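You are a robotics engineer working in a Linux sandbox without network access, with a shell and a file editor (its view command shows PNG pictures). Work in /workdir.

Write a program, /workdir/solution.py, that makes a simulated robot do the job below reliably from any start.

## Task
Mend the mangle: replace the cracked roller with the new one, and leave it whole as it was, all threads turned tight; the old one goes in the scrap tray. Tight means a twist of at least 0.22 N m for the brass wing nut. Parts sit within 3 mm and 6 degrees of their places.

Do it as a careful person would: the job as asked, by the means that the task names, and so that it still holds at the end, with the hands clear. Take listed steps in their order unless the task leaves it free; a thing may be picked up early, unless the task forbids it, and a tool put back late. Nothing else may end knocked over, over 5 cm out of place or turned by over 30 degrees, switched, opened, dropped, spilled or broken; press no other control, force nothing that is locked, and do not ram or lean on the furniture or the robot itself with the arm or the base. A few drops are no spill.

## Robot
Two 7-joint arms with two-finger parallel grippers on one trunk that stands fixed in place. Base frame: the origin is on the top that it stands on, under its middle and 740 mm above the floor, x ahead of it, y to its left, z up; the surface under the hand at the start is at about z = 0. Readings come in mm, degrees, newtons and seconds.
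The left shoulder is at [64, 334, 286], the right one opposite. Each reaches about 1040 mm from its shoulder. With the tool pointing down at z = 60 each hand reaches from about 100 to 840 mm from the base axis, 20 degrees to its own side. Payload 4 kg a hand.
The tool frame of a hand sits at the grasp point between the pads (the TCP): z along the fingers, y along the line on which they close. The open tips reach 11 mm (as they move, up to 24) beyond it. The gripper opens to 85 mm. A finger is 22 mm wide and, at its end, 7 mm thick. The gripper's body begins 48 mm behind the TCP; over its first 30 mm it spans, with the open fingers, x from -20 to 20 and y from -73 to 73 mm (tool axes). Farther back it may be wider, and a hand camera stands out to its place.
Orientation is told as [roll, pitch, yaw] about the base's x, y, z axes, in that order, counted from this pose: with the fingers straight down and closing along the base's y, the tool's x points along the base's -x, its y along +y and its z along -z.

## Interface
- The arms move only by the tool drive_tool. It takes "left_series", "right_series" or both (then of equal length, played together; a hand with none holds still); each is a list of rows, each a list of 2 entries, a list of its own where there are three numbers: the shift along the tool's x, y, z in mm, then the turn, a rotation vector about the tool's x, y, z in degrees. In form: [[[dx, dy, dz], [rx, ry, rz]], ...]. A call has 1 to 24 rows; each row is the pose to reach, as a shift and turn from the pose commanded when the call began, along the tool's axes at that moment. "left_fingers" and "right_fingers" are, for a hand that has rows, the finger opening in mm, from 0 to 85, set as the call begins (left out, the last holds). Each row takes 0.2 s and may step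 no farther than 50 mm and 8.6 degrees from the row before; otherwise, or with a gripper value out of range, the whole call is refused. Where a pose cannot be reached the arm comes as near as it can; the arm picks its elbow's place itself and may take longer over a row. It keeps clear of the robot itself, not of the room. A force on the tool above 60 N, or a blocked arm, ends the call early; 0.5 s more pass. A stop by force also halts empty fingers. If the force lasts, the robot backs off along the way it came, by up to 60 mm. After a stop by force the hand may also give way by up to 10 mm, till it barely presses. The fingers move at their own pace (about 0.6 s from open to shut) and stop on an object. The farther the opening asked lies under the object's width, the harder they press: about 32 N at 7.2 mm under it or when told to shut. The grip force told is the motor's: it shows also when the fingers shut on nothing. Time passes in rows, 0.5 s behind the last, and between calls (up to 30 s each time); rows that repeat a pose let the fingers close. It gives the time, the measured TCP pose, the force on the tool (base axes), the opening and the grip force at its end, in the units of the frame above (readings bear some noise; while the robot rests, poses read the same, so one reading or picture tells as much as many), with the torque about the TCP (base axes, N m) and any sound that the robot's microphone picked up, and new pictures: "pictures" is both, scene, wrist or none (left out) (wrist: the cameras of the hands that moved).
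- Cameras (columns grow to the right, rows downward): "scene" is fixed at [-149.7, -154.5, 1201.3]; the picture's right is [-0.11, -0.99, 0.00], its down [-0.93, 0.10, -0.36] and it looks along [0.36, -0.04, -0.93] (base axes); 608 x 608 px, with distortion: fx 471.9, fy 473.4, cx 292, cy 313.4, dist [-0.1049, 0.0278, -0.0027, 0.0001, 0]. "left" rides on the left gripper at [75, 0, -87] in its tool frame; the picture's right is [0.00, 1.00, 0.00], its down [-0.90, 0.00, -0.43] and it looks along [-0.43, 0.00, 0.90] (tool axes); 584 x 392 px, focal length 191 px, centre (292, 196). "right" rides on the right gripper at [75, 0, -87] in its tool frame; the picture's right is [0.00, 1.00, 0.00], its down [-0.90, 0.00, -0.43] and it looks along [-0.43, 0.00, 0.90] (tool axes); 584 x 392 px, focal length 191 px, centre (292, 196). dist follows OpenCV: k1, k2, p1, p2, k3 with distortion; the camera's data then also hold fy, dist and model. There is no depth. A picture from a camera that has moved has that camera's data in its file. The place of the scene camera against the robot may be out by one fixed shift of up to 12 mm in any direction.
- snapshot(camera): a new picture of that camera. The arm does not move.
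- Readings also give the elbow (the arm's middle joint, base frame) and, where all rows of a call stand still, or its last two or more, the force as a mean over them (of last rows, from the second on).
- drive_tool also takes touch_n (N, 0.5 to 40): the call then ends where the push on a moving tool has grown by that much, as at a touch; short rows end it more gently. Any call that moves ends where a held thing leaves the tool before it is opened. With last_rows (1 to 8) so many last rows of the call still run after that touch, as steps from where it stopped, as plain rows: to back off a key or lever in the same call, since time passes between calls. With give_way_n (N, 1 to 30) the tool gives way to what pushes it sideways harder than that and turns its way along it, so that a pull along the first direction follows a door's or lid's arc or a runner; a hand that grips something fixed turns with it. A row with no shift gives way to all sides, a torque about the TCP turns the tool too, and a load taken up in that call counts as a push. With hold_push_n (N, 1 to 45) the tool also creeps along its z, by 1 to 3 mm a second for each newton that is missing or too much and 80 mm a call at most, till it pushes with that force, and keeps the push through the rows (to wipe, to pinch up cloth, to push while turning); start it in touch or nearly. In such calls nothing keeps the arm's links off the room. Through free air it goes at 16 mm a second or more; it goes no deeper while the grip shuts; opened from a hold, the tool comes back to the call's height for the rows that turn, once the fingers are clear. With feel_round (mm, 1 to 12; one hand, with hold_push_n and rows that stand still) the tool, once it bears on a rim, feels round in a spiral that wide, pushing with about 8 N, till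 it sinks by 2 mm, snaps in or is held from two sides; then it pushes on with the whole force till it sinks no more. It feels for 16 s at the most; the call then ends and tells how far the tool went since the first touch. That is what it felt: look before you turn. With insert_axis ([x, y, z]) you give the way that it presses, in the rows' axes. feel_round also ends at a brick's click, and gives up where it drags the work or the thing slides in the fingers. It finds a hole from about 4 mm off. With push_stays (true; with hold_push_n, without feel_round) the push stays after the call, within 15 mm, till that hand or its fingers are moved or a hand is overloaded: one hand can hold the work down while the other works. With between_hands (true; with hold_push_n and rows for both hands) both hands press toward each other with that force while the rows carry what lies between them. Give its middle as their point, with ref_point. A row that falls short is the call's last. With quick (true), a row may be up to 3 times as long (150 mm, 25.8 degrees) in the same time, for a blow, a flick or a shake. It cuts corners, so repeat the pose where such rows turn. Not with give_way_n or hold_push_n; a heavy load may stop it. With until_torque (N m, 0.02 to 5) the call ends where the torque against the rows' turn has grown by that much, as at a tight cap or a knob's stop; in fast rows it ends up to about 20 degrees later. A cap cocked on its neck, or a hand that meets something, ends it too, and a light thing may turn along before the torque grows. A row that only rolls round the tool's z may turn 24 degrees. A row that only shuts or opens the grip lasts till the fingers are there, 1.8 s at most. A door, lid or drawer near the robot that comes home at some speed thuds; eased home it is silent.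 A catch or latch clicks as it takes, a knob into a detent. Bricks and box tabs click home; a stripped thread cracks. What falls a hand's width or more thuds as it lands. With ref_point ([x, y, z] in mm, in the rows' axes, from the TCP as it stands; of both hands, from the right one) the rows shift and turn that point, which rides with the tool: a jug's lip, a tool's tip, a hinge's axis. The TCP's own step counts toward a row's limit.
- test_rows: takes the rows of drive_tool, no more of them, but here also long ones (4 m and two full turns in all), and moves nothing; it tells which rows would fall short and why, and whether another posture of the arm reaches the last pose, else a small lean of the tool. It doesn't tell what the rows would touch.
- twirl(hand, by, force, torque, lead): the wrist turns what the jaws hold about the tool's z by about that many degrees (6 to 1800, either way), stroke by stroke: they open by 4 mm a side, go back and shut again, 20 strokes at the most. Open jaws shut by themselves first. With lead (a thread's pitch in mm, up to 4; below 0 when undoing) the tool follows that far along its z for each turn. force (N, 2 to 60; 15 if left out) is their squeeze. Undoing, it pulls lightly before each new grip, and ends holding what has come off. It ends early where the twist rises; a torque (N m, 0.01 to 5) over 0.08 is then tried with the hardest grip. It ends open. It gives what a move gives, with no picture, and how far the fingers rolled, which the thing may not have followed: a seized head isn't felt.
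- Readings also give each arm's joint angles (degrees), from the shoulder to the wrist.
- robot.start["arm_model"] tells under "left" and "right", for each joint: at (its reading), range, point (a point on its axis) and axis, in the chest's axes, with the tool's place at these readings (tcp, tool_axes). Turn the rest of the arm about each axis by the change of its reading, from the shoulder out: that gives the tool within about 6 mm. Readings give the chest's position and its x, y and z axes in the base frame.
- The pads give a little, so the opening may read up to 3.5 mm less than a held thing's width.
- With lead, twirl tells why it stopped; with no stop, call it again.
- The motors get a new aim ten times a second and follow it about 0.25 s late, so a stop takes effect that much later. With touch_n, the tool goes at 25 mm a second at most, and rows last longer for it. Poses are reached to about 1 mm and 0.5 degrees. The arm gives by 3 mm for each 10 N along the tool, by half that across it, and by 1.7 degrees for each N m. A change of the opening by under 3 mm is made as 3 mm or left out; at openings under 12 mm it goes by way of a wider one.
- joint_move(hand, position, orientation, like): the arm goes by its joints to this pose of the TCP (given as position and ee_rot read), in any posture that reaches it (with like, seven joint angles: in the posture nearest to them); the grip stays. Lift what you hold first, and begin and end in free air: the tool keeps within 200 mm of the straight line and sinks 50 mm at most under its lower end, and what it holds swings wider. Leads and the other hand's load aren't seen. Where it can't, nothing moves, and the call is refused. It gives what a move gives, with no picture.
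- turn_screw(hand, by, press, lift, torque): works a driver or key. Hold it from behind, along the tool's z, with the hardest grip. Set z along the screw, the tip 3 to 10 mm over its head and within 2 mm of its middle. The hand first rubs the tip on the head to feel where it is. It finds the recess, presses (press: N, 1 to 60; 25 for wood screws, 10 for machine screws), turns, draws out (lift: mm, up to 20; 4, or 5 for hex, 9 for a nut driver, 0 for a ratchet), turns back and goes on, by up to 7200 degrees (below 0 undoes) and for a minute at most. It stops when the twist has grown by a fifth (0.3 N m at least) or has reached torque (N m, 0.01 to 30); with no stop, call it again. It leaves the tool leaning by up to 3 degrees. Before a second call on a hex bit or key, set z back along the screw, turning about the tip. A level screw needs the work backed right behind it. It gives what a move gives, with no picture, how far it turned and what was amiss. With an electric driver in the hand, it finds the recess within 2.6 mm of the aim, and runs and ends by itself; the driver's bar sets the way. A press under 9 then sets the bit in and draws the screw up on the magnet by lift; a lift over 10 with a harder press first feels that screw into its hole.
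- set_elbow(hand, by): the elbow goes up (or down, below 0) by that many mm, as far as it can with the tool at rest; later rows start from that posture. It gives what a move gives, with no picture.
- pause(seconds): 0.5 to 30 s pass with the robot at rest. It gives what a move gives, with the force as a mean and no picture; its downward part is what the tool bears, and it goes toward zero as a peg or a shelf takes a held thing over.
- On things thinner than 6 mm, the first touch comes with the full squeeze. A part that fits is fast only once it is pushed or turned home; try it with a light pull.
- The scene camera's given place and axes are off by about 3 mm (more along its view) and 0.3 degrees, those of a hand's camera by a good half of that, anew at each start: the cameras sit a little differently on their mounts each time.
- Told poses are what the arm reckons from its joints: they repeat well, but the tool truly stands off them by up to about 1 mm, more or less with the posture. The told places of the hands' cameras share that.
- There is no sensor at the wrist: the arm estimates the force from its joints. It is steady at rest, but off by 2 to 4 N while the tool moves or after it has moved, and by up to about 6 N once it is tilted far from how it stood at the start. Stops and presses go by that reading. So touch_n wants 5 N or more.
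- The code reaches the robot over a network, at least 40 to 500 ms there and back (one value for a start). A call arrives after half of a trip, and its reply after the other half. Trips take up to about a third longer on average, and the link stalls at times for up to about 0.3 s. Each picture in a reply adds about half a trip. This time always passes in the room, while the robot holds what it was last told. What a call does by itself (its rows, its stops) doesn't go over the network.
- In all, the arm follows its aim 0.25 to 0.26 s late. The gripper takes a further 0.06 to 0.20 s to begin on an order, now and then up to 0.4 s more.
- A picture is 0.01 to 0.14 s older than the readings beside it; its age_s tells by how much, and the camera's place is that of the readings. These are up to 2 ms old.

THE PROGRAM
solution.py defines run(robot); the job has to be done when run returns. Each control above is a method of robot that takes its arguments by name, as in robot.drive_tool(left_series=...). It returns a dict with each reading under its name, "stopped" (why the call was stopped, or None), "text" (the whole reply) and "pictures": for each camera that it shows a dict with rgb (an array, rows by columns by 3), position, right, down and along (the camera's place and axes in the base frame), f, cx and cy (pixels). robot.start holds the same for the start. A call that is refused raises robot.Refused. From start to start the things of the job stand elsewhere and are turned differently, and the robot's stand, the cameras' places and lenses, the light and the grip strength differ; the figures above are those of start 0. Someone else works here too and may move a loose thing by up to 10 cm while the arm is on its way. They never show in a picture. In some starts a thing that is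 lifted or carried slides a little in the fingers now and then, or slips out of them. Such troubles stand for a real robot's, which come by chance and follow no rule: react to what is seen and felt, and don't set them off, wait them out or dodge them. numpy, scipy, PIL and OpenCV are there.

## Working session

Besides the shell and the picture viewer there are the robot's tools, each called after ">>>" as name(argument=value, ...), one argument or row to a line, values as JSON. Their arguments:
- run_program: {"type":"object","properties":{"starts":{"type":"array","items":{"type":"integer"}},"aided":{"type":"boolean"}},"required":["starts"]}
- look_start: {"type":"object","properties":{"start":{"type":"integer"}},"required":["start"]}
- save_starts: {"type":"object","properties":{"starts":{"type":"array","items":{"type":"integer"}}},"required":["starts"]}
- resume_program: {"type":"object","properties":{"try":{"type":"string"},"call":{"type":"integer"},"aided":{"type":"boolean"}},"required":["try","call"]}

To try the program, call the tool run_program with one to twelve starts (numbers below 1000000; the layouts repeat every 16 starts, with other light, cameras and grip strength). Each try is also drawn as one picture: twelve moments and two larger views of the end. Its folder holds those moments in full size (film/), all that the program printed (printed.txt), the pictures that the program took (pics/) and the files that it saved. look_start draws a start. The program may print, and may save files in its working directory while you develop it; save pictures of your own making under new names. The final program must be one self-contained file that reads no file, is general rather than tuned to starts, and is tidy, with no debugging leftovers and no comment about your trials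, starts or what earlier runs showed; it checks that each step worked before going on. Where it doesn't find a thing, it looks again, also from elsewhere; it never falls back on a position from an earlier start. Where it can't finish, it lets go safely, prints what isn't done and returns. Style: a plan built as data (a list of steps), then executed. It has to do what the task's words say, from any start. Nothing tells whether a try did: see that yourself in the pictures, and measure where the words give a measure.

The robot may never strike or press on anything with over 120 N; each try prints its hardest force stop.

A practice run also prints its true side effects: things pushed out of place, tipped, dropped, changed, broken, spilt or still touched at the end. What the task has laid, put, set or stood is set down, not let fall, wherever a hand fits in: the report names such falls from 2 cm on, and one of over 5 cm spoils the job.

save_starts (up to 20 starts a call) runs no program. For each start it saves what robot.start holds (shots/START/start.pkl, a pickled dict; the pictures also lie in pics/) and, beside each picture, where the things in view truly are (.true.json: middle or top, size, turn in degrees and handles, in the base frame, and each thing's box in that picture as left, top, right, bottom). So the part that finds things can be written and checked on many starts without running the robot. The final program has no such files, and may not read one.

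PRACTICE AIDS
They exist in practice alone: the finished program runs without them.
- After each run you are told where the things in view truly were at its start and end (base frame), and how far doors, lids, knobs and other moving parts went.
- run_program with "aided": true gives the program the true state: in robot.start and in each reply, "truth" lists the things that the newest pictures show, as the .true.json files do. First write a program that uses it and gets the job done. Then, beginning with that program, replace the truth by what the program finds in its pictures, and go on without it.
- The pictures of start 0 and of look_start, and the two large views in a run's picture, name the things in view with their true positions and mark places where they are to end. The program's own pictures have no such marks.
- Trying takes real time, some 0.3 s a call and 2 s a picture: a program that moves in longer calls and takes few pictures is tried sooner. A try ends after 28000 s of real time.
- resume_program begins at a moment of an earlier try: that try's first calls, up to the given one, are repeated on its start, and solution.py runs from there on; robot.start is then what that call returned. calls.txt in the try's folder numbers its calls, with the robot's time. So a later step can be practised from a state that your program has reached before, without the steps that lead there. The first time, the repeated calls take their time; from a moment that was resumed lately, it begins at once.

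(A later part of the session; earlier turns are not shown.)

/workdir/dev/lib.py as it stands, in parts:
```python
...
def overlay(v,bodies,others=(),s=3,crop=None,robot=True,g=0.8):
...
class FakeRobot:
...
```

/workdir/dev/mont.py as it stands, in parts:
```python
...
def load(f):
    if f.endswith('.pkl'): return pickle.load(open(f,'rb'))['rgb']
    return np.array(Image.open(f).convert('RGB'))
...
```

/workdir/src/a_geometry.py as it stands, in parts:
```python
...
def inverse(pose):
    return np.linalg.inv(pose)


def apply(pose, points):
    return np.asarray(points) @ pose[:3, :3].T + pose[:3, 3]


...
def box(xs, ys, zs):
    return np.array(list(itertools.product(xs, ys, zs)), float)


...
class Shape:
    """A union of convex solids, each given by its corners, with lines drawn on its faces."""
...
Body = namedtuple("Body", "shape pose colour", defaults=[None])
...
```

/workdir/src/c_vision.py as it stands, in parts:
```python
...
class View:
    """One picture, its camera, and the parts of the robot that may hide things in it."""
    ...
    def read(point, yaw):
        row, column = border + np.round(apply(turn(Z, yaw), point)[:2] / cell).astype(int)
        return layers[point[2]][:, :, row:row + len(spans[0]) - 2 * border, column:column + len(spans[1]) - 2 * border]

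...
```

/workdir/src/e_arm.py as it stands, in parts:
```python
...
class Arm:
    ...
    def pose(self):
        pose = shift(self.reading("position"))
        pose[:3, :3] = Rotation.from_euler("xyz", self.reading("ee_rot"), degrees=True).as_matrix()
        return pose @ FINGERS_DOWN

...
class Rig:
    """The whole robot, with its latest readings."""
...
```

```bash
cd /workdir; cat src/h_job.py; cat dev/spy.py dev/hook.py dev/lib.py dev/build.py
```

```text
# ---------------------------------------------------------------- the skills

ATTEMPTS = 8
TIGHT_TORQUE = 0.55  # N m as read; the reading is rough, so this is well above the 0.22 asked for
NUT_SWING_OPENING, NUT_GRIP_HEIGHT = 52, 26.4
SURVEYS = [[(300, 0, 0), (200, 25, -20), (330, 50, 0)], [(200, -15, -20), (350, 25, 0), (280, 75, 0)]]


class Job:
    """The skills that the plan's steps call on."""

    def __init__(self, robot):
        self.rig = Rig(robot)
        self.scene = Scene(self.rig.trunk)
        self.planner = Planner(self.rig, self.scene)
        self.arm = None
        self.hold = None

    # -- moving about

    def travel(self, arm, goal, opening=None):
        if self.arm is not arm:
            self.park()
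        self.arm = arm
        up, across, down = self.planner.way(arm, goal, max(opening or 0, arm.opening), self.hold)
        for leg, fingers in ((up, None), (across, opening), (down, None)):
            if leg is across or apart(arm.aim, leg[-1])[0] > 1:
                arm.run(leg, fingers=fingers)

    def park(self):
        if self.arm:
            self.travel(self.arm, self.planner.parking(self.arm))
            self.arm.parked, self.arm = self.arm.bodies(), None

    # -- looking

    def look_around(self, stations):
        """Pictures from high above the bench; a station is a radius, an inward bearing and a lean."""
        self.park()
        arms = sorted(self.rig.arms, key=lambda arm: arm.outward * arm.pose[1, 3])
        views = [arm.look() for arm in arms]
        for arm in arms:
            arm.swing_to(arm.from_polar(200, 0, 450))
        views.append(self.rig.overview())
        for arm in arms:
            for radius, bearing, lean in stations:
                arm.swing_to(arm.from_polar(radius, -arm.outward * bearing, 380, lean_y=lean))
                views.append(arm.look())
            arm.swing_to(arm.from_polar(200, 0, 450))
            arm.parked = arm.bodies()
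        return views

    def park_both(self):
        for self.arm in self.rig.arms:
            self.park()

    def survey(self):
        scene, views = self.scene, []
        for stations in SURVEYS:
            views += self.look_around(stations)
            if scene.find_mangle(views):
                break
        else:
            raise Setback("the mangle is nowhere to be seen")
        scene.find_leaflet(views)
        for thing in map(scene.things.get, ("scrap tray", "new roller", "roller rest", "new roller")):
            thing.pose = next((poses[0] for poses in scene.candidates(thing, views, *WHOLE_BENCH, 4)), None)
        scene.map_bench(views)
        self.park_both()

    def measure(self):
        """Look at the studs from opposite sides, which shows both where they are and how each camera sits."""
        studs = [body.pose[:3, 3] for body in self.scene.bodies() if body.shape is STUD]
        for arm in sorted(self.rig.arms, key=lambda arm: -norm(arm.shoulder - self.scene.mangle[:3, 3])):
            views = []
            for side, stud in itertools.product(spun(Z, 180), studs):
                pose = (shift(stud + 345 * Z) @ turn(Z, heading(stud - arm.shoulder) + 90) @ side @ FINGERS_DOWN
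                        @ shift(20 * X - CAMERA_IN_TOOL))
                if np.isfinite(arm.strain(pose)) and self.planner.gap(arm, pose, arm.opening) > ROOMY:
                    self.travel(arm, pose)
                    views.append(arm.look())
            eye_error = self.scene.measure_mangle(views, SLIDING + EYE, 6)
            if eye_error is not None:
                arm.eye_error = eye_error
        if eye_error is None:
            raise Setback("the mangle does not look as it should")

    def guesses(self, thing):
        """Where to look for a thing: where it was, then round about there, then all over the bench."""
        if thing.pose is not None:
            last, views = thing.pose, []
            yield last
            for side in spun(Z, 90):
                point = apply(shift(*last[:2, 3], 0) @ turn(Z, 45) @ side, [140, 0, 200])
                views += self.inspect(thing, shift(point), count=1)
            yield from (poses[0] for poses in self.scene.candidates(thing, views, last[:3, 3], (300, 300), 3))
        for stations in SURVEYS:
            views = self.look_around(stations)
            self.park_both()
            yield from (poses[0] for poses in self.scene.candidates(thing, views, *WHOLE_BENCH, 5))

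    def inspect(self, thing, guess, count=2):
        arm, poses = self.planner.viewpoints(thing, guess, self.arm) or (None, [])
        views = []
        for pose in poses[:count]:
            self.travel(arm, pose)
            views.append(arm.look())
        return views

    def locate(self, name):
        thing = self.scene.things[name]
        for guess in self.guesses(thing):
            views = self.inspect(thing, guess)
            if views and self.scene.identify(thing, guess, views):
                return
        raise Lost(f"the {name} is nowhere to be seen")

    # -- wing nuts

    def grip_nut_again(self, hold, stud, height, degrees):
        """Open the fingers, turn the hand back, and shut them on the nut's boss at this height."""
        arm = hold.arm
        arm.fingers(NUT_SWING_OPENING)
        if stopped := arm.twist(degrees, 23):
            raise Setback(stopped)
        over = shift(*stud.pose[:2, 3], height + NUT_GRIP_HEIGHT) @ turn(Z, heading(arm.aim[:, 1]) - 90) @ FINGERS_DOWN
        arm.run([over])
        self.shut(hold)

    def unscrew(self, hold, stud):
        arm, height = hold.arm, NUT_Z
        for _ in range(24):
            degrees = max(STROKE_END - arm.polar(arm.aim)[3], 0)
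            if stopped := arm.twist(-degrees, 20):
                raise Setback(stopped)
            height = min(height + PITCH * degrees / 360, THREAD_START)
            rest = arm.aim
            arm.run([raised(rest, 4)] * 2)
            if arm.pose[2, 3] > rest[2, 3] + 2.8 and arm.reading("wrist_force")[2] > -6:
                return
            arm.run([rest])
            self.grip_nut_again(hold, stud, height, 180)
        raise Setback("the nut does not come off")

    def screw_on(self, hold, stud):
        arm, height = hold.arm, THREAD_START
        arm.run([raised(arm.aim, -0.7)])
        about = inverse(arm.aim) @ shift(*stud.pose[:2, 3], height) @ FINGERS_DOWN
        for _ in range(40):
            before = arm.polar(arm.aim)[3]
            if before < 10 - STROKE_END:
                self.grip_nut_again(hold, stud, height, -180)
                about = HERE
                continue
            step = 20 if about is HERE and height > NUT_Z + 2 else 8
            resisted = arm.twist(min(before + STROKE_END, 190), step, about, until_torque=0.45)
            height = max(height - PITCH * (before - arm.polar(arm.aim)[3]) / 360, NUT_Z)
            if resisted and self.tighten(arm):
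                if height > NUT_Z + 2:
                    raise Setback("the nut binds before it is down")
                return
        raise Setback("the nut does not become tight")

    @staticmethod
    def tighten(arm):
        """Go on in small steps, reading the twist at rest; the answer is whether the nut became tight."""
        torques = [0.0]
        for _ in range(12):
            arm.twist(3, 2)
            torques.append(arm.reading("ft_torque")[2])
            if np.mean(torques[-2:]) > TIGHT_TORQUE:
                return True
        return False

    # -- taking and setting down

    @staticmethod
    def holding(hold):
        return abs(hold.arm.opening - hold.width) < 3.5

    def shut(self, hold):
        hold.arm.fingers(0)
        if not self.holding(hold):
            raise Setback(f"the fingers shut to {hold.arm.opening:.0f} mm, not {hold.width} mm")

    def withdraw(self, hold):
        """Open the fingers and go straight up."""
        arm, self.hold = hold.arm, None
        arm.fingers(max(hold.opening, arm.opening + 4))
        arm.rise((self.planner.clear_above(arm, arm.aim, arm.opening) - arm.aim)[2, 3], 2 * NEAR_PACE)

    def take(self, hold, pose):
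        arm, part = hold.arm, hold.part
        self.travel(arm, self.planner.clear_above(arm, pose, hold.opening), hold.opening)
        try:
            arm.run(straight(arm.aim, pose, NEAR_PACE), touch_n=10)
            self.shut(hold)
            if stud := self.scene.stud_under(part, part.pose):
                self.unscrew(hold, stud)
            arm.run(straight(arm.aim, self.planner.clear_above(arm, arm.aim, hold.width, hold), NEAR_PACE), touch_n=25)
        except Setback:
            self.planner.failures.append((arm, pose))
            if self.holding(hold):
                arm.rise((pose - arm.aim)[2, 3], 2 * TOUCH_PACE, touch_n=8)
            self.withdraw(hold)
            raise
        self.hold = hold

    def check_hold(self, view):
        """See how the part sits in the fingers; it counts as having slid only if that fits plainly better."""
        arm, part, inside = self.hold[:3]
        kind, others, tool = part.kind, self.scene.bodies(part), arm.pose
        if not self.holding(self.hold):
            raise Setback("it has slipped out of the fingers")
        steady = sight(kind, tool @ inside, [view], others, SLIDING, kind.shape.radius / 50, tool)
        pads = tool @ shift(0, 0, 12)
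        slid = best_of(sight(kind, raised(pads, -drop) @ turn(Y, pitch) @ inverse(pads) @ steady.pose,
                             [view], others, BETWEEN_PADS, 4, tool)
                       for drop in (0, 6) for pitch in (0, 10, -10, 22, -22))
        part.pose = (slid if slid.quality > max(steady.quality + 0.08, CONVINCING) else steady).pose
        self.hold = self.hold._replace(inside=inverse(tool) @ part.pose)

    def hover(self, place):
        """Carry the part to just above its place; the answer is the hand's pose for when it has landed."""
        hold = self.hold
        pose = self.planner.landing(hold, place.poses())[1]
        if pose is None:
            raise Setback("it cannot be set down from this grip")
        self.travel(hold.arm, self.planner.clear_above(hold.arm, pose, hold.width, hold))
        return pose

    def lower(self, pose):
        """Go down till something is touched, slowest where that is likely; the answer is how far too high."""
        arm = self.hold.arm
        for height, pace in ((max((arm.aim - pose)[2, 3] - 28, 8), TOUCH_PACE), (8, NEAR_PACE), (-18, TOUCH_PACE)):
            if (arm.aim - pose)[2, 3] > height + 1 and arm.rise(height - (arm.aim - pose)[2, 3], pace, touch_n=7):
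                break
        if not self.holding(self.hold):
            raise Setback("it has slipped out of the fingers")
        return (arm.pose - pose)[2, 3]

    def put(self, place):
        arm, part = self.hold[:2]
        self.hover(place)
        view = arm.look()
        self.check_hold(view)
        place.look_again(view)
        pose = self.hover(place)
        high = self.lower(pose)
        if high > place.slack() and isinstance(place, Seat):
            arm.feel_round()
            high = self.lower(pose)
        if high > place.slack():
            self.planner.failures.append((arm, pose))
            arm.rise(20, NEAR_PACE)
            raise Setback(f"it came to rest {high:.0f} mm too high")
        hold, part.pose = self.hold, pose @ self.hold.inside
        try:
            if stud := self.scene.stud_under(part, part.pose):
                self.screw_on(hold, stud)
                part.pose = self.scene.mangle @ part.seat
        finally:
            self.withdraw(hold)

    def let_go(self):
        """After a setback: set down what is still held, and guess where a part went that is not."""
        for _ in range(3):
            if self.hold and self.holding(self.hold):
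                with contextlib.suppress(Setback):
                    self.put(Aside(self.scene, self.hold.part))
        if hold := self.hold:
            if self.holding(hold):
                hold.arm.rise(-hold.arm.aim[2, 3], NEAR_PACE, touch_n=8)
            held = hold.arm.pose @ hold.inside
            below = self.scene.ground(held[:3, 3], hold.part)
            hold.part.pose = shift(below) @ turn(Z, heading(held[:, 0])) @ hold.part.kind.lying(HERE)
            self.withdraw(hold)

    def bring(self, name, kind_of_place):
        """Bring a part to its place, by way of the bench if no grip leads there, and see that it is there."""
        part = self.scene.things[name]
        place = kind_of_place(self.scene, part)
        arrived = False
        for _ in range(ATTEMPTS):
            try:
                self.locate(name)
                if arrived and place.reached():
                    return
                arrived = False
                for stop in (place, Aside(self.scene, part)):
                    if choice := self.planner.pick(part, stop.poses(), self.arm):
                        self.take(*choice)
                        self.put(stop)
                        arrived = stop is place
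                        break
                else:
                    raise Setback("no grip reaches it")
            except Setback as setback:
                print(f"Trying again with the {name}: {setback}")
                self.let_go()
        raise Setback(f"the {name} could not be brought to its place")


# ---------------------------------------------------------------- the plan

Step = namedtuple("Step", "words skill arguments", defaults=[()])

STACK = ["wing nut, plain end", "wing nut, crank end", "pressure bar",
         "spring, plain end", "spring, crank end", "block, plain end", "block, crank end"]
PLAN = [
    Step("survey the bench", Job.survey),
    Step("measure the mangle", Job.measure),
    Step("find the new roller", Job.locate, ["new roller"]),
    *[Step(f"take off the {name}", Job.bring, [name, Aside]) for name in STACK],
    Step("find the scrap tray", Job.locate, ["scrap tray"]),
    Step("lay the cracked roller in the scrap tray", Job.bring, ["cracked roller", ScrapTray]),
    Step("fit the new roller", Job.bring, ["new roller", Seat]),
    *[Step(f"refit the {name}", Job.bring, [name, Seat]) for name in reversed(STACK)],
    Step("take the hands clear", Job.park),
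]


def run(robot):
    job = Job(robot)
    for done, step in enumerate(PLAN):
        try:
            step.skill(job, *step.arguments)
        except (Setback, Lost) as reason:
            print(f"Stopped: {reason}. Not done:", "; ".join(step.words for step in PLAN[done:]))
            with contextlib.suppress(Setback):
                job.let_go()
                job.park()
            return
    print("The mangle is mended.")
def _wrap(cls, name, after=None, before=None):
    f = getattr(cls, name)
    def wrapped(*a, **k):
        c = before(*a, **k) if before else None
        try: r = f(*a, **k)
        except Exception as e:
            if name in ('take', 'put', 'locate'): log(f'!! {name}: {type(e).__name__} {e}')
            raise
        if after: after(r, c, *a, **k)
        return r
    setattr(cls, name, wrapped)
def _true(thing):
    key = {'new roller': 'new roller', 'cracked roller': 'cracked', 'scrap tray': 'scrap', 'roller rest': 'rest'}.get(thing.name, thing.name.split(',')[0])
    c = apply(thing.pose, thing.kind.shape.centre)
    L = [t for t in _N.get('truth') or [] if key in t['name'] and 'goal' not in t['name']]
    if not L: return ''
    t = min(L, key=lambda t: norm(t.get('centre', t.get('top')) - c))
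    return f"TRUE err {c - t.get('centre', t.get('top'))} yaw {t.get('yaw')} tilt {t.get('tilt')}"
_Q = []
_sharpen = sharpen
def sharpen(*a):
    r = _sharpen(*a); _Q.append(round(float(r.quality), 2)); return r
_S = []
_sight = sight
def sight(*a):
    r = _sight(*a); _S.append(round(float(r.quality), 2)); return r
_wrap(Scene, 'identify', lambda r, c, s, t, g, v: log(f'ID {t.name} {r} q{_Q[0]} max{max(_Q)} n{len(_Q)} {ps(t.pose)} {_true(t)}'), lambda *a: _Q.clear())
_wrap(Scene, 'measure_mangle', lambda r, c, s, *a: log(f'MANGLE {ps(s.mangle)} eye {r}'))
_wrap(Job, 'check_hold', lambda r, c, j, v: log(f'HOLD q{_S[0]} slid{max(_S[1:])} d{(j.hold.inside - c)[:3, 3]} r{rotation_vector(j.hold.inside @ inverse(c))} {_true(j.hold.part)}'), lambda j, v: (_S.clear(), j.hold.inside)[1])
_wrap(Job, 'lower', lambda r, c, j, p: log(f'LOWER {j.hold.part.name} high {r:.1f} off {(j.hold.arm.pose - p)[:2, 3]}'))
_wrap(Job, 'take', None, lambda j, h, p: log(f'TAKE {h.part.name} {h.arm.side} w{h.width} {p[:3, 3]} polar {h.arm.polar(p)} #{_N["call"]}'))
_wrap(Job, 'put', None, lambda j, p: log(f'PUT {p.part.name} {type(p).__name__} #{_N["call"]}'))
_wrap(Job, 'locate')
def _state(j):
    S = j.scene
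    return dict(mangle=S.mangle, poses={n: t.pose for n, t in S.things.items()}, hold=j.hold and (j.hold.arm.side, j.hold.part.name, *j.hold[2:]))
def _full(j):
    S = j.scene
    return dict(_state(j), clutter=[(None if b.shape is LEAFLET_STAND else b.shape.corners, b.pose, b.colour) for b in S.clutter], walls=S.walls, bare=S.bare, top=S.top,
                eyes=[a.eye_error for a in j.rig.arms], parked=[[b.pose for b in a.parked] for a in j.rig.arms], arm=j.arm and j.arm.side, call=_N['call'])
def _restore(j, d):
    S = j.scene; S.mangle, S.walls, S.bare, S.top = d['mangle'], d['walls'], d['bare'], d['top']
    for n, p in d['poses'].items(): S.things[n].pose = p
    S.clutter = [Body(LEAFLET_STAND if c is None else Shape([c]), p, col) for c, p, col in d['clutter']]
    for a, e, P in zip(j.rig.arms, d['eyes'], d['parked']):
        a.eye_error = e; a.parked = [b._replace(pose=p) for b, p in zip(a.parked, P)]
        if a.side == d['arm']: j.arm = a
    _N['call'] = d['call']
def _logged_step(i, step):
    def skill(j, *a):
        _N['state'] = lambda: _state(j)
        log(f"STEP {i} {step.words} #{_N['call']} t{j.rig.readings['clock']} cpu{_tm.process_time():.0f}")
        _pk.dump(_full(j), open(f'step{i}.pkl', 'wb'))
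        return getattr(Job, step.skill.__name__)(j, *a)
    return step._replace(skill=skill)
PLAN = [_logged_step(i, s) for i, s in enumerate(PLAN)]
# ---- development hooks (not part of the final program)
import pickle as _pk, time as _tm, sys as _sys
np.set_printoptions(precision=1, suppress=True, linewidth=220)
_LOG = open('log.txt', 'w', buffering=1); _N = {'call': 0, 'pic': 0}
def log(*a): print(*a, file=_LOG)
def ps(T): return f"{T[:3,3]} yaw {heading(T[:3,0]):.1f} tilt {angle(T[:3,2],Z):.1f}"
def _who():
    f = _sys._getframe(2); L = []
    while f and len(L) < 3:
        if f.f_code.co_name not in ('drive', 'follow', 'run', 'move', '<listcomp>', '<genexpr>', 'wrapped'): L.append(f.f_code.co_name)
        f = f.f_back
    return '<'.join(L)
_call = Rig.call
def _logged(self, control, **k):
    r = _call(self, control, **k); _N['call'] += 1; _N['rig'] = self
    side = k.get('hand') or k.get('camera') or ('left' if 'left_series' in k else 'right')
    if control == 'snapshot':
        _N['pic'] += 1
        p = dict(r['pictures'][side]); p['truth'] = r.get('truth'); _N['truth'] = r.get('truth')
        p['rgb'] = cv2.imencode('.png', np.asarray(p['rgb'], np.uint8))[1]
        p['readings'] = {a: b for a, b in self.readings.items() if a not in ('pictures', 'truth', 'text')}; p['side'] = side
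        p['eye_error'] = {a.side: a.eye_error for a in self.arms}
        if 'state' in _N: p['state'] = _N['state']()
        _pk.dump(p, open(f"v{_N['pic']:03d}.pkl", 'wb')); log(f"  #{_N['call']} PIC v{_N['pic']:03d} {side} {_who()}")
    elif control == 'test_rows': log(f"  #{_N['call']} test {side} {_who()}", r['text'][:400].replace('\n', ' | '))
    else:
        g = lambda n: r[f'{side}_{n}']
        snd = [l for l in r['text'].split('\n') if not l.startswith(('left', 'right', 'chest', 'clock')) and l.strip()]
        log(f"  #{_N['call']} {control[:5]} {side[0]} {_who()} n{len(k.get(side+'_series',[]))} t{r['clock']} p{g('position')} r{g('ee_rot')} F{g('wrist_force')} Tz{g('ft_torque')[2]} w{g('grip_width')} g{g('grasp_force')} q{[round(a) for a in g('joint angles')]} ez{g('elbow')[2]:.0f}".replace(', ', ','), ' | '.join(snd)[:170])
    return r
Rig.call = _logged
import glob,pickle,sys,os,time
os.environ['OMP_NUM_THREADS']='1'; os.environ['OPENBLAS_NUM_THREADS']='1'
sys.path.insert(0,'/workdir/dev')
for _f in sorted(glob.glob('/workdir/src/*.py')): exec(compile(open(_f).read(),_f,'exec'))
from mont import mont
np.set_printoptions(precision=2,suppress=True,linewidth=200)
def lv(f,err=None):
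    p=pickle.load(open(f if f.startswith('/') else '/workdir/runs/'+f+'.pkl','rb'))
    rb=[];T=None
    if 'tcp' in p:
        T=shift(p['tcp']); T[:3,:3]=p['R']; rb=[Body(hand(round(p['w'])),T)]
    v=View(p,rb); v.eye=v.eye+(0.0 if err is None else T[:3,:3]@err); v.tool=T; v.w=p.get('w'); v.truth=p.get('truth'); return v
def overlay(v,bodies,others=(),s=3,crop=None,robot=True,g=0.8):
    im=cv2.resize((255*(v.rgb/255.)**g).astype(np.uint8),None,fx=s,fy=s,interpolation=cv2.INTER_CUBIC)
    rb=v.robot_bodies
    if not robot: v.robot_bodies=[]
    _,px,_,out=visible_edges(v,list(bodies),list(others)); v.robot_bodies=rb
    for p,o in zip(px,out): cv2.circle(im,tuple(int(round(a*16)) for a in (p+0.5)*s-0.5),18,(255,0,255) if o else (0,255,255),-1,cv2.LINE_AA,4)
    if isinstance(crop,int):
        c=np.clip(np.round((px.min(0)+px.max(0))/2 if len(px) else v.middle).astype(int),crop,np.array(v.rgb.shape[1::-1])-crop); crop=(c[0]-crop,c[1]-crop,c[0]+crop,c[1]+crop)
    if crop: im=im[int(crop[1]*s):int(crop[3]*s),int(crop[0]*s):int(crop[2]*s)]
    return im
def ps(T): return f"{T[:3,3]} yaw {heading(T[:3,0]):.1f} tilt {angle(T[:3,2],Z):.1f}"
class FakeRobot:
    def __init__(s,rd): s.start=rd
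def ld(f):
    p=pickle.load(open(f if f.startswith('/') else '/workdir/runs/'+f+'.pkl','rb')); p['rgb']=cv2.imdecode(p['rgb'],1)
    rig=Rig(FakeRobot(p['readings'])); T=None; e=(0,0,0)
    for a in rig.arms:
        a.eye_error=p['eye_error'][a.side]
        if a.side==p['side']: T=a.pose; e=a.eye_error
    v=View(p,rig.bodies(),e); v.tool=T; v.truth=p.get('truth'); v.rig=rig; v.side=p['side']; v.state=p.get('state'); return v
import glob,sys
s=''.join(open(f).read() for f in sorted(glob.glob('/workdir/src/*.py'))).rstrip()+'\n'
for f in sys.argv[1:]: s+='\n\n'+open('/workdir/dev/'+f+'.py').read()
compile(s,'solution.py','exec'); open('/workdir/solution.py','w').write(s); print(s.count('\n'),'lines')
```

```bash
cd /workdir/runs/012_start4; awk '/^STEP 4 /,/^STEP 5 /' log.txt | grep -E "twist<unscrew|^[A-Z]|shut" | cut -c1-210 | sed -e 's/drive r //' | head -60
```

```text
STEP 4 take off the wing nut, crank end #153 t277.0 cpu21
ID wing nut, crank end True q0.47 max0.47 n22 [ 244.1 -392.1  194. ] yaw -90.1 tilt 0.0 TRUE err [-0.9 -1.1  0.5] yaw -90.0 tilt 0
TAKE wing nut, crank end right w15 [ 244.1 -392.1  220.4] polar [194.2 -18.6 220.4 -48.9   0.   -0. ] #158
  #163 fingers<shut<take n1 t298.0 p[245.2,-391.7,220.7] r[-0.1,0.0,112.7] F[3.8,0.8,-0.2] Tz-0.07 w15.0 g31.8 q[86,24,132,134,-20,64,-10] ez669 
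  #164 twist<unscrew<take n7 t300.7 p[245.2,-390.1,221.2] r[0.0,0.2,-108.6] F[2.9,2.9,-1.2] Tz-0.06 w15.0 g31.3 q[126,12,157,133,-6,58,106] ez697 
  #170 fingers<shut<grip_nut_again n1 t309.6 p[244.2,-392.8,220.5] r[0.2,-0.1,71.4] F[1.6,1.0,-1.2] Tz0.03 w15.0 g32.0 q[52,51,134,134,-34,88,-12] ez547 
  #171 twist<unscrew<take n10 t312.5 p[245.4,-389.4,221.0] r[0.0,0.5,-108.2] F[3.6,8.0,1.6] Tz-0.02 w15.0 g31.9 q[109,15,144,133,-11,60,114] ez691 
  #177 fingers<shut<grip_nut_again n1 t321.1 p[243.9,-393.2,221.5] r[0.0,0.2,71.6] F[2.9,-0.4,-0.8] Tz-0.06 w15.0 g32.1 q[48,55,136,134,-34,92,-6] ez522 
  #178 twist<unscrew<take n9 t323.9 p[245.4,-388.8,222.2] r[0.1,0.7,-108.4] F[6.5,11.8,0.1] Tz0.05 w15.0 g32.0 q[106,16,143,133,-12,60,116] ez688 
  #184 fingers<shut<grip_nut_again n1 t332.5 p[244.4,-392.5,222.1] r[-0.1,0.3,71.5] F[0.8,-0.8,-1.1] Tz-0.04 w15.0 g31.8 q[47,56,137,134,-34,93,-5] ez518 
  #185 twist<unscrew<take n10 t335.3 p[245.2,-389.6,223.0] r[0.1,0.3,-108.3] F[2.9,8.6,1.7] Tz-0.03 w15.0 g31.9 q[105,17,142,133,-12,61,116] ez688 
  #191 fingers<shut<grip_nut_again n1 t344.0 p[244.3,-392.6,222.3] r[-0.1,0.2,71.7] F[3.1,1.4,-1.4] Tz0.07 w15.0 g31.4 q[47,56,137,134,-34,93,-5] ez516 
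  #192 twist<unscrew<take n9 t346.9 p[245.3,-389.5,223.0] r[0.2,0.7,-108.6] F[4.8,8.5,1.8] Tz-0.02 w15.0 g31.6 q[104,17,142,133,-13,61,117] ez687 
  #198 fingers<shut<grip_nut_again n1 t355.4 p[244.3,-392.9,223.8] r[0.2,0.1,71.2] F[3.0,-0.2,-1.9] Tz-0.07 w15.0 g31.7 q[46,56,137,133,-34,94,-5] ez517 
  #199 twist<unscrew<take n9 t358.2 p[245.4,-389.1,224.4] r[0.2,0.7,-108.6] F[7.0,10.2,0.2] Tz0.02 w15.0 g31.8 q[103,17,142,133,-13,61,118] ez686 
  #205 fingers<shut<grip_nut_again n1 t367.0 p[244.2,-393.0,223.7] r[-0.1,0.2,71.3] F[2.7,-0.5,1.6] Tz-0.01 w15.0 g31.5 q[46,56,138,133,-34,94,-4] ez515 
  #206 twist<unscrew<take n10 t369.9 p[245.2,-388.8,224.4] r[0.0,0.7,-108.3] F[5.9,11.2,-0.2] Tz-0.05 w15.0 g31.9 q[103,17,142,133,-13,62,118] ez686 
  #212 fingers<shut<grip_nut_again n1 t378.5 p[244.1,-393.2,224.5] r[-0.1,0.0,71.5] F[-1.5,-0.3,0.8] Tz-0.09 w15.0 g31.5 q[46,56,138,133,-34,94,-4] ez515 
  #213 twist<unscrew<take n9 t381.4 p[245.3,-388.9,225.2] r[0.0,0.5,-108.6] F[6.2,9.2,1.2] Tz0.0 w15.0 g31.9 q[104,17,142,133,-13,62,117] ez687 
  #219 fingers<shut<grip_nut_again n1 t390.1 p[244.1,-393.2,224.8] r[0.0,0.1,71.4] F[2.1,-0.5,0.8] Tz-0.07 w15.0 g31.7 q[45,57,138,133,-34,95,-3] ez511 
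  #220 twist<unscrew<take n10 t393.0 p[245.5,-388.6,225.6] r[0.1,0.6,-108.4] F[7.5,7.8,1.4] Tz-0.02 w15.0 g32.0 q[103,18,141,133,-13,62,118] ez685 
  #226 fingers<shut<grip_nut_again n1 t401.5 p[244.2,-393.0,225.6] r[0.0,0.2,71.3] F[2.7,-0.6,-0.6] Tz-0.02 w15.0 g31.9 q[44,58,139,133,-34,96,-2] ez503 
  #227 twist<unscrew<take n10 t404.3 p[245.6,-389.1,226.0] r[0.0,0.6,-108.4] F[6.1,13.3,2.2] Tz-0.08 w15.0 g31.9 q[102,18,141,133,-13,62,118] ez685 
  #233 fingers<shut<grip_nut_again n1 t412.8 p[244.1,-393.2,227.0] r[0.0,0.3,71.5] F[1.6,-0.6,-1.6] Tz-0.03 w15.0 g31.9 q[43,59,140,133,-34,97,-1] ez499 
  #234 twist<unscrew<take n10 t415.8 p[245.5,-388.5,227.8] r[0.2,0.6,-108.4] F[7.6,11.3,1.8] Tz0.05 w15.0 g31.4 q[101,19,141,133,-14,63,119] ez683 
  #240 fingers<shut<grip_nut_again n1 t424.3 p[244.0,-393.6,227.1] r[0.1,-0.1,71.6] F[-1.7,0.6,-1.2] Tz-0.05 w15.0 g31.5 q[42,59,140,133,-34,98,1] ez497 
  #241 twist<unscrew<take n9 t427.1 p[245.7,-388.6,227.7] r[0.0,0.7,-108.5] F[4.3,11.2,1.2] Tz0.02 w15.0 g32.2 q[100,19,140,133,-14,63,120] ez683 
  #247 fingers<shut<grip_nut_again n1 t435.8 p[244.0,-393.3,227.1] r[0.0,0.0,71.2] F[2.7,-0.5,0.2] Tz-0.09 w15.0 g30.9 q[41,60,140,133,-34,99,2] ez491 
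  #248 twist<unscrew<take n9 t438.6 p[245.5,-388.9,227.6] r[0.0,0.4,-108.6] F[7.6,9.6,-0.6] Tz0.12 w15.0 g32.2 q[99,19,139,133,-14,63,120] ez682 
  #254 fingers<shut<grip_nut_again n1 t447.1 p[244.2,-393.1,228.2] r[0.2,0.4,71.3] F[0.6,0.8,-1.5] Tz0.11 w15.0 g31.5 q[41,61,141,132,-34,100,2] ez485 
  #255 twist<unscrew<take n10 t449.9 p[245.3,-389.3,228.4] r[0.0,0.3,-108.1] F[4.1,9.4,2.7] Tz0.06 w15.0 g32.3 q[99,19,139,132,-14,63,121] ez682 
  #261 fingers<shut<grip_nut_again n1 t458.6 p[244.1,-392.9,228.7] r[0.1,-0.1,71.4] F[-0.4,-0.4,0.2] Tz0.09 w15.0 g32.0 q[40,61,141,132,-34,100,3] ez485 
  #262 twist<unscrew<take n9 t461.4 p[245.0,-389.5,228.8] r[0.0,0.3,-108.1] F[2.7,7.7,1.4] Tz0.09 w15.0 g31.6 q[98,20,139,132,-14,63,121] ez681 
  #268 fingers<shut<grip_nut_again n1 t470.1 p[244.1,-392.4,227.6] r[0.0,0.3,71.3] F[-0.2,0.0,0.5] Tz0.06 w15.0 g31.6 q[40,62,142,133,-34,101,4] ez480 
  #269 twist<unscrew<take n10 t472.9 p[245.0,-389.9,227.9] r[0.2,0.4,-107.9] F[4.0,7.6,-0.2] Tz-0.03 w15.0 g31.7 q[98,20,139,133,-15,63,122] ez681 
  #275 fingers<shut<grip_nut_again n1 t481.9 p[243.9,-392.9,227.2] r[0.0,0.1,71.7] F[1.4,-0.4,0.1] Tz0.07 w15.0 g31.8 q[40,62,141,133,-34,100,4] ez483 
  #276 twist<unscrew<take n9 t484.7 p[245.4,-389.5,228.2] r[0.0,0.8,-108.6] F[7.5,8.7,0.1] Tz0.05 w15.0 g32.4 q[98,20,139,132,-15,64,121] ez681 
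  #282 fingers<shut<grip_nut_again n1 t493.4 p[244.2,-392.5,227.9] r[0.0,0.0,71.4] F[1.0,0.1,0.6] Tz-0.06 w15.0 g31.8 q[41,61,141,133,-34,100,3] ez486 
  #283 twist<unscrew<take n10 t496.1 p[245.1,-389.7,227.9] r[0.0,0.3,-108.0] F[2.1,7.7,2.8] Tz0.06 w15.0 g32.1 q[98,19,139,133,-14,63,121] ez681 
  #289 fingers<shut<grip_nut_again n1 t504.8 p[244.0,-392.9,227.7] r[0.1,0.3,71.3] F[0.1,-0.6,-1.1] Tz-0.15 w15.0 g31.7 q[40,62,141,132,-34,100,3] ez483 
  #290 twist<unscrew<take n9 t507.6 p[245.2,-389.6,227.9] r[0.0,0.5,-108.1] F[3.1,8.0,0.2] Tz0.01 w15.0 g32.2 q[98,20,139,133,-15,63,121] ez681 
PUT wing nut, crank end Aside #292
HOLD q0.15 slid0.52 d[-1.8  0.2 -1.5] r[-0.  -0.2  0.4] TRUE err [-0.1  0.1  1.6] yaw -119.0 tilt 0
LOWER wing nut, crank end high 1.5 off [-0.6  0.2]
ID wing nut, crank end True q0.54 max0.59 n22 [ 408.9 -400.4    1.7] yaw -118.7 tilt 0.0 TRUE err [-1.1 -0.4  1.2] yaw -118.0 tilt 0
STEP 5 take off the pressure bar #306 t536.0 cpu30
```

```bash
cd /workdir/runs/012_start4; awk '/^STEP 4 /,/^STEP 5 /' log.txt | grep -E " unscrew<take.* n2" | cut -c1-140 | sed -e 's/drive r //' | tail -10;  echo; awk '/^STEP 3 /,/^STEP 4 /' log.txt | grep -E " unscrew<take.* n2|twist<unscrew" | cut -c1-140 | sed -e 's/drive r //' | tail -8; echo;  awk '/^STEP 19 /,/^STEP 20 /' log.txt | tail -32 | cut -c1-150| sed -e 's/drive r //'
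```

```text
  #228 unscrew<take<bring n2 t405.4 p[245.5,-389.1,226.0] r[0.0,0.6,-108.4] F[9.9,11.3,-10.3] Tz-0.03 w15.0 g31.8 q[102,18,141,133,-
  #235 unscrew<take<bring n2 t416.8 p[245.5,-388.5,227.8] r[0.2,0.6,-108.4] F[10.0,10.0,-7.4] Tz0.05 w15.0 g31.7 q[101,19,141,133,-1
  #242 unscrew<take<bring n2 t428.1 p[245.7,-388.6,227.8] r[0.1,0.7,-108.4] F[7.4,9.2,-10.9] Tz0.05 w15.0 g31.8 q[100,19,140,133,-14
  #249 unscrew<take<bring n2 t439.7 p[245.1,-389.1,230.0] r[0.1,0.4,-108.6] F[9.1,8.3,-5.2] Tz0.05 w15.0 g31.3 q[99,20,140,132,-14,6
  #256 unscrew<take<bring n2 t451.0 p[245.3,-389.7,231.2] r[-0.1,0.4,-108.1] F[4.6,8.1,-3.6] Tz0.09 w15.0 g31.9 q[99,20,140,132,-14,
  #263 unscrew<take<bring n2 t462.4 p[245.0,-390.1,231.7] r[-0.1,0.5,-108.0] F[2.7,6.8,-2.7] Tz0.04 w15.0 g31.7 q[98,20,139,132,-14,
  #270 unscrew<take<bring n2 t473.9 p[244.7,-390.2,230.6] r[0.3,0.5,-107.9] F[5.5,6.5,-4.9] Tz0.0 w15.0 g31.7 q[98,20,140,132,-15,64
  #277 unscrew<take<bring n2 t485.7 p[245.3,-389.8,230.7] r[0.1,0.8,-108.5] F[8.7,9.1,-4.4] Tz0.06 w15.0 g32.3 q[98,20,140,132,-15,6
  #284 unscrew<take<bring n2 t497.2 p[245.0,-390.0,230.6] r[0.0,0.3,-107.9] F[2.8,5.9,-2.1] Tz0.12 w15.0 g31.7 q[98,20,139,132,-14,6
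  #291 unscrew<take<bring n2 t508.6 p[244.4,-392.9,232.8] r[0.1,-0.1,-108.4] F[-1.3,0.1,-1.5] Tz0.02 w15.0 g31.9 q[98,20,140,132,-14

  #116 twist<unscrew<take n10 t213.7 p[244.4,-109.0,226.1] r[0.3,0.1,-39.5] F[0.1,2.4,-0.3] Tz-0.1 w15.0 g31.9 q[90,2,42,121,-2,57,9
  #117 unscrew<take<bring n2 t214.8 p[244.4,-109.0,226.2] r[0.3,0.1,-39.5] F[2.4,5.3,-11.2] Tz-0.09 w15.0 g32.2 q[89,2,42,121,-2,57,
  #123 twist<unscrew<take n9 t225.2 p[244.4,-108.9,227.1] r[0.0,0.0,-40.0] F[-0.6,2.3,0.3] Tz-0.01 w15.0 g31.4 q[93,3,46,121,-2,58,9
  #124 unscrew<take<bring n2 t226.3 p[244.4,-108.9,227.1] r[0.0,0.0,-40.0] F[1.6,4.7,-11.0] Tz0.02 w15.0 g32.1 q[93,3,46,121,-2,58,9
  #130 twist<unscrew<take n10 t236.8 p[245.1,-109.3,227.3] r[0.1,0.1,-39.7] F[0.9,1.0,-1.2] Tz-0.14 w15.0 g31.4 q[93,3,46,121,-2,57,
  #131 unscrew<take<bring n2 t237.8 p[245.1,-109.3,227.3] r[0.0,0.1,-39.7] F[2.9,3.4,-12.0] Tz-0.14 w15.0 g31.8 q[93,3,46,121,-2,58,
  #137 twist<unscrew<take n10 t248.2 p[244.4,-109.4,227.8] r[0.3,-0.2,-39.8] F[2.9,1.7,0.1] Tz0.01 w15.0 g32.1 q[94,2,47,121,-2,57,9
  #138 unscrew<take<bring n2 t249.3 p[243.7,-110.4,232.0] r[0.1,-0.2,-40.0] F[1.1,0.1,0.3] Tz-0.05 w15.0 g31.5 q[95,2,47,120,-1,58,9

  #755 fingers<shut<grip_nut_again n1 t1460.1 p[245.0,-109.2,221.4] r[0.1,0.0,-40.0] F[1.3,0.6,-0.6] Tz-0.22 w15.0 g32.0 q[169,-54,66,122,48,8
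  #756 twist<screw_on<put n23 t1465.8 p[244.8,-108.9,220.5] r[0.2,0.1,140.0] F[1.0,-0.6,-1.1] Tz-0.21 w15.0 g31.5 q[160,-8,106,122,10,57,-99] 
  #757 fingers<grip_nut_again<screw_on n1 t1467.0 p[244.0,-109.5,220.6] r[0.2,0.1,140.0] F[0.5,-1.1,-1.9] Tz-0.23 w52.0 g0.1 q[159,-8,105,122,
  #758 twist<grip_nut_again<screw_on n8 t1469.9 p[244.4,-109.4,221.9] r[0.0,0.1,-39.9] F[0.6,-1.5,-0.7] Tz-0.13 w52.0 g0.1 q[170,-56,65,122,49
  #759 grip_nut_again<screw_on<put n1 t1470.8 p[244.5,-109.5,221.9] r[-0.1,0.0,-40.2] F[0.7,-1.6,-0.7] Tz-0.13 w52.0 g0.1 q[170,-56,66,122,49,
  #760 fingers<shut<grip_nut_again n1 t1472.0 p[245.0,-108.9,220.9] r[0.1,-0.1,-40.2] F[2.1,0.5,-0.3] Tz-0.03 w15.0 g31.9 q[170,-56,66,122,49,
  #761 twist<screw_on<put n23 t1477.3 p[244.7,-109.0,220.2] r[0.1,0.3,140.3] F[0.7,-0.1,0.5] Tz-0.02 w15.0 g31.5 q[159,-9,104,122,11,57,-100] 
  #762 fingers<grip_nut_again<screw_on n1 t1478.7 p[244.6,-109.2,220.6] r[0.1,0.3,140.3] F[0.5,-0.6,0.2] Tz-0.1 w52.0 g0.0 q[158,-9,104,122,10
  #763 twist<grip_nut_again<screw_on n8 t1481.6 p[244.7,-109.3,221.5] r[0.1,-0.3,-39.2] F[0.3,-0.1,-1.1] Tz-0.2 w52.0 g0.0 q[171,-57,64,122,50
  #764 grip_nut_again<screw_on<put n1 t1482.4 p[245.1,-109.2,220.8] r[0.2,0.0,-39.6] F[0.9,0.1,-0.5] Tz-0.22 w52.0 g0.1 q[171,-57,64,122,50,91
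  #765 fingers<shut<grip_nut_again n1 t1483.7 p[245.2,-109.2,220.8] r[0.2,0.1,-39.6] F[1.0,0.8,-0.5] Tz-0.2 w15.0 g32.3 q[170,-57,64,122,50,91
  #766 twist<screw_on<put n23 t1487.3 p[245.0,-109.3,220.4] r[-0.1,-0.2,-100.8] F[-1.5,-1.0,-0.2] Tz-0.26 w15.0 g31.7 q[162,-42,75,122,42,76,-
  #767 twist<tighten<screw_on n2 t1488.4 p[245.0,-109.1,220.4] r[-0.1,-0.1,-103.2] F[-0.5,0.3,0.2] Tz0.07 w15.0 g31.5 q[162,-41,76,122,41,75,-
  #768 twist<tighten<screw_on n2 t1489.4 p[245.0,-109.1,220.4] r[0.0,-0.1,-106.0] F[-0.7,0.7,0.0] Tz0.14 w15.0 g32.1 q[162,-40,76,122,40,74,-2
  #769 twist<tighten<screw_on n2 t1490.5 p[245.0,-109.1,220.4] r[0.0,-0.1,-109.1] F[-0.2,-1.3,-1.0] Tz0.19 w15.3 g31.7 q[161,-39,77,122,40,73,
  #770 twist<tighten<screw_on n2 t1491.5 p[245.0,-109.1,220.4] r[0.0,-0.1,-112.1] F[0.1,-0.9,0.4] Tz0.38 w15.3 g31.6 q[161,-39,77,122,40,73,-3
  #771 twist<tighten<screw_on n2 t1492.6 p[245.0,-109.1,220.4] r[0.0,-0.1,-114.9] F[1.3,-2.6,-0.3] Tz0.3 w15.3 g32.0 q[161,-38,78,122,39,72,-3
  #772 twist<tighten<screw_on n2 t1493.6 p[245.0,-109.1,220.4] r[0.0,-0.1,-117.8] F[1.4,-2.8,-0.1] Tz0.37 w15.3 g31.5 q[160,-37,78,122,38,72,-
  #773 twist<tighten<screw_on n2 t1494.7 p[245.0,-109.1,220.4] r[0.0,-0.1,-120.8] F[1.2,-2.4,0.1] Tz0.39 w15.6 g31.3 q[160,-36,79,122,38,71,-3
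  #774 twist<tighten<screw_on n2 t1495.7 p[245.0,-109.1,220.4] r[0.0,-0.1,-123.5] F[1.0,-2.0,0.1] Tz0.58 w15.6 g32.0 q[160,-35,79,122,37,70,-4
  #775 twist<tighten<screw_on n2 t1496.8 p[245.0,-109.1,220.4] r[0.1,0.0,-126.5] F[1.5,-2.0,-0.8] Tz0.45 w15.6 g31.7 q[159,-34,80,122,36,69,-4
  #776 twist<tighten<screw_on n2 t1497.8 p[245.0,-109.1,220.4] r[0.1,0.0,-129.5] F[1.3,-1.6,-1.0] Tz0.45 w16.0 g31.8 q[159,-34,80,122,36,69,-4
  #777 twist<tighten<screw_on n2 t1498.9 p[245.0,-109.0,220.3] r[0.1,-0.1,-132.2] F[0.8,-2.0,0.3] Tz0.5 w16.0 g32.6 q[159,-33,81,122,36,69,-47
  #778 twist<tighten<screw_on n2 t1500.0 p[245.0,-109.0,220.3] r[0.1,0.0,-135.2] F[2.6,0.2,-0.8] Tz0.63 w16.3 g32.0 q[158,-32,81,122,35,68,-49
  #779 fingers<withdraw<put n1 t1501.2 p[245.0,-109.1,220.3] r[0.1,-0.1,-136.9] F[1.4,-0.7,-0.9] Tz-0.18 w34.7 g0.0 q[158,-32,82,122,34,68,-50
  #780 rise<withdraw<put n5 t1502.9 p[245.1,-109.2,254.1] r[0.1,0.0,-136.9] F[0.8,-1.0,-0.9] Tz-0.19 w35.4 g0.1 q[154,-30,76,118,31,73,-47] ez
  #781 travel<inspect<locate n5 t1504.8 p[169.4,-92.8,240.3] r[0.1,-0.1,-166.9] F[0.6,-1.7,-0.6] Tz-0.25 w35.4 g0.1 q[152,-16,74,123,17,63,-74
  #782 PIC v098 right look<inspect<locate
  #783 travel<inspect<locate n3 t1506.4 p[213.5,-151.0,240.2] r[-0.1,-0.3,-166.9] F[0.9,0.2,-1.9] Tz-0.21 w35.4 g0.1 q[138,-26,65,126,25,68,-7
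  #784 PIC v099 right look<inspect<locate
ID wing nut, plain end True q0.43 max0.49 n22 [ 245.2 -110.4  194.9] yaw 73.1 tilt 0.0 TRUE err [ 0.2 -1.4  1.4] yaw -107.0 tilt 0
STEP 20 take the hands clear #784 t1506.4 cpu102
```

```bash
cd /workdir; ls shots | tr '\n' ' '; ls runs/012_start4 | grep -v "^v[0-9]" | tr '\n' ' '; cat > /tmp/a.py <<'E'
exec(open('/workdir/dev/lib.py').read())
ims=[]
for s,side in ((0,'left'),(4,'right'),(7,'left'),(9,'right')):
    st=pickle.load(open(f'/workdir/shots/{s}/start.pkl','rb'))
    rig=Rig(FakeRobot(st)); arm=[a for a in rig.arms if a.side==side][0]
    v=View(st['pictures'][side],[])
    print(s,side,apply(inverse(arm.pose),v.eye),v.axes@arm.pose[:3,:3],v.focal,v.rgb.shape)
    pads=Shape([sd*box((-11,11),(42.5,49.5),(10.7-37.5,10.7)) for sd in ([1,1,1],[1,-1,1])],spacing=3)
    im=overlay(v,[Body(pads,arm.pose)],s=3)
    h,w=im.shape[:2]; ims.append(im[h//2:h//2+400,w//2-480:w//2+480])
cv2.imwrite('/tmp/a.png',np.vstack([np.hstack(ims[:2]),np.hstack(ims[2:])])[...,::-1])
E
python /tmp/a.py
```

```text
0 1 10 11 12 13 14 15 2 3 4 5 6 7 8 9 calls.txt film film.png log.txt pics printed.txt solution.py step0.pkl step1.pkl step10.pkl step11.pkl step12.pkl step13.pkl step14.pkl step15.pkl step16.pkl step17.pkl step18.pkl step19.pkl step2.pkl step20.pkl step3.pkl step4.pkl step5.pkl step6.pkl step7.pkl step8.pkl step9.pkl 0 left [ 73.3  -1.  -87.2] [[ 0.    1.   -0.  ]
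 [-0.9   0.   -0.43]
 [-0.43  0.    0.9 ]] [190.7 190.7] (392, 584, 3)
4 right [ 75.1   -0.75 -87.3 ] [[-0.    1.   -0.  ]
 [-0.9  -0.   -0.43]
 [-0.43  0.    0.9 ]] [190.7 190.7] (392, 584, 3)
7 left [ 76.6  -0.1 -87.3] [[ 0.    1.    0.  ]
 [-0.9   0.   -0.43]
 [-0.43 -0.    0.9 ]] [190.7 190.7] (392, 584, 3)
9 right [ 75.45   0.   -87.33] [[ 0.    1.   -0.  ]
 [-0.9  -0.   -0.43]
 [-0.43  0.    0.9 ]] [190.7 190.7] (392, 584, 3)
```

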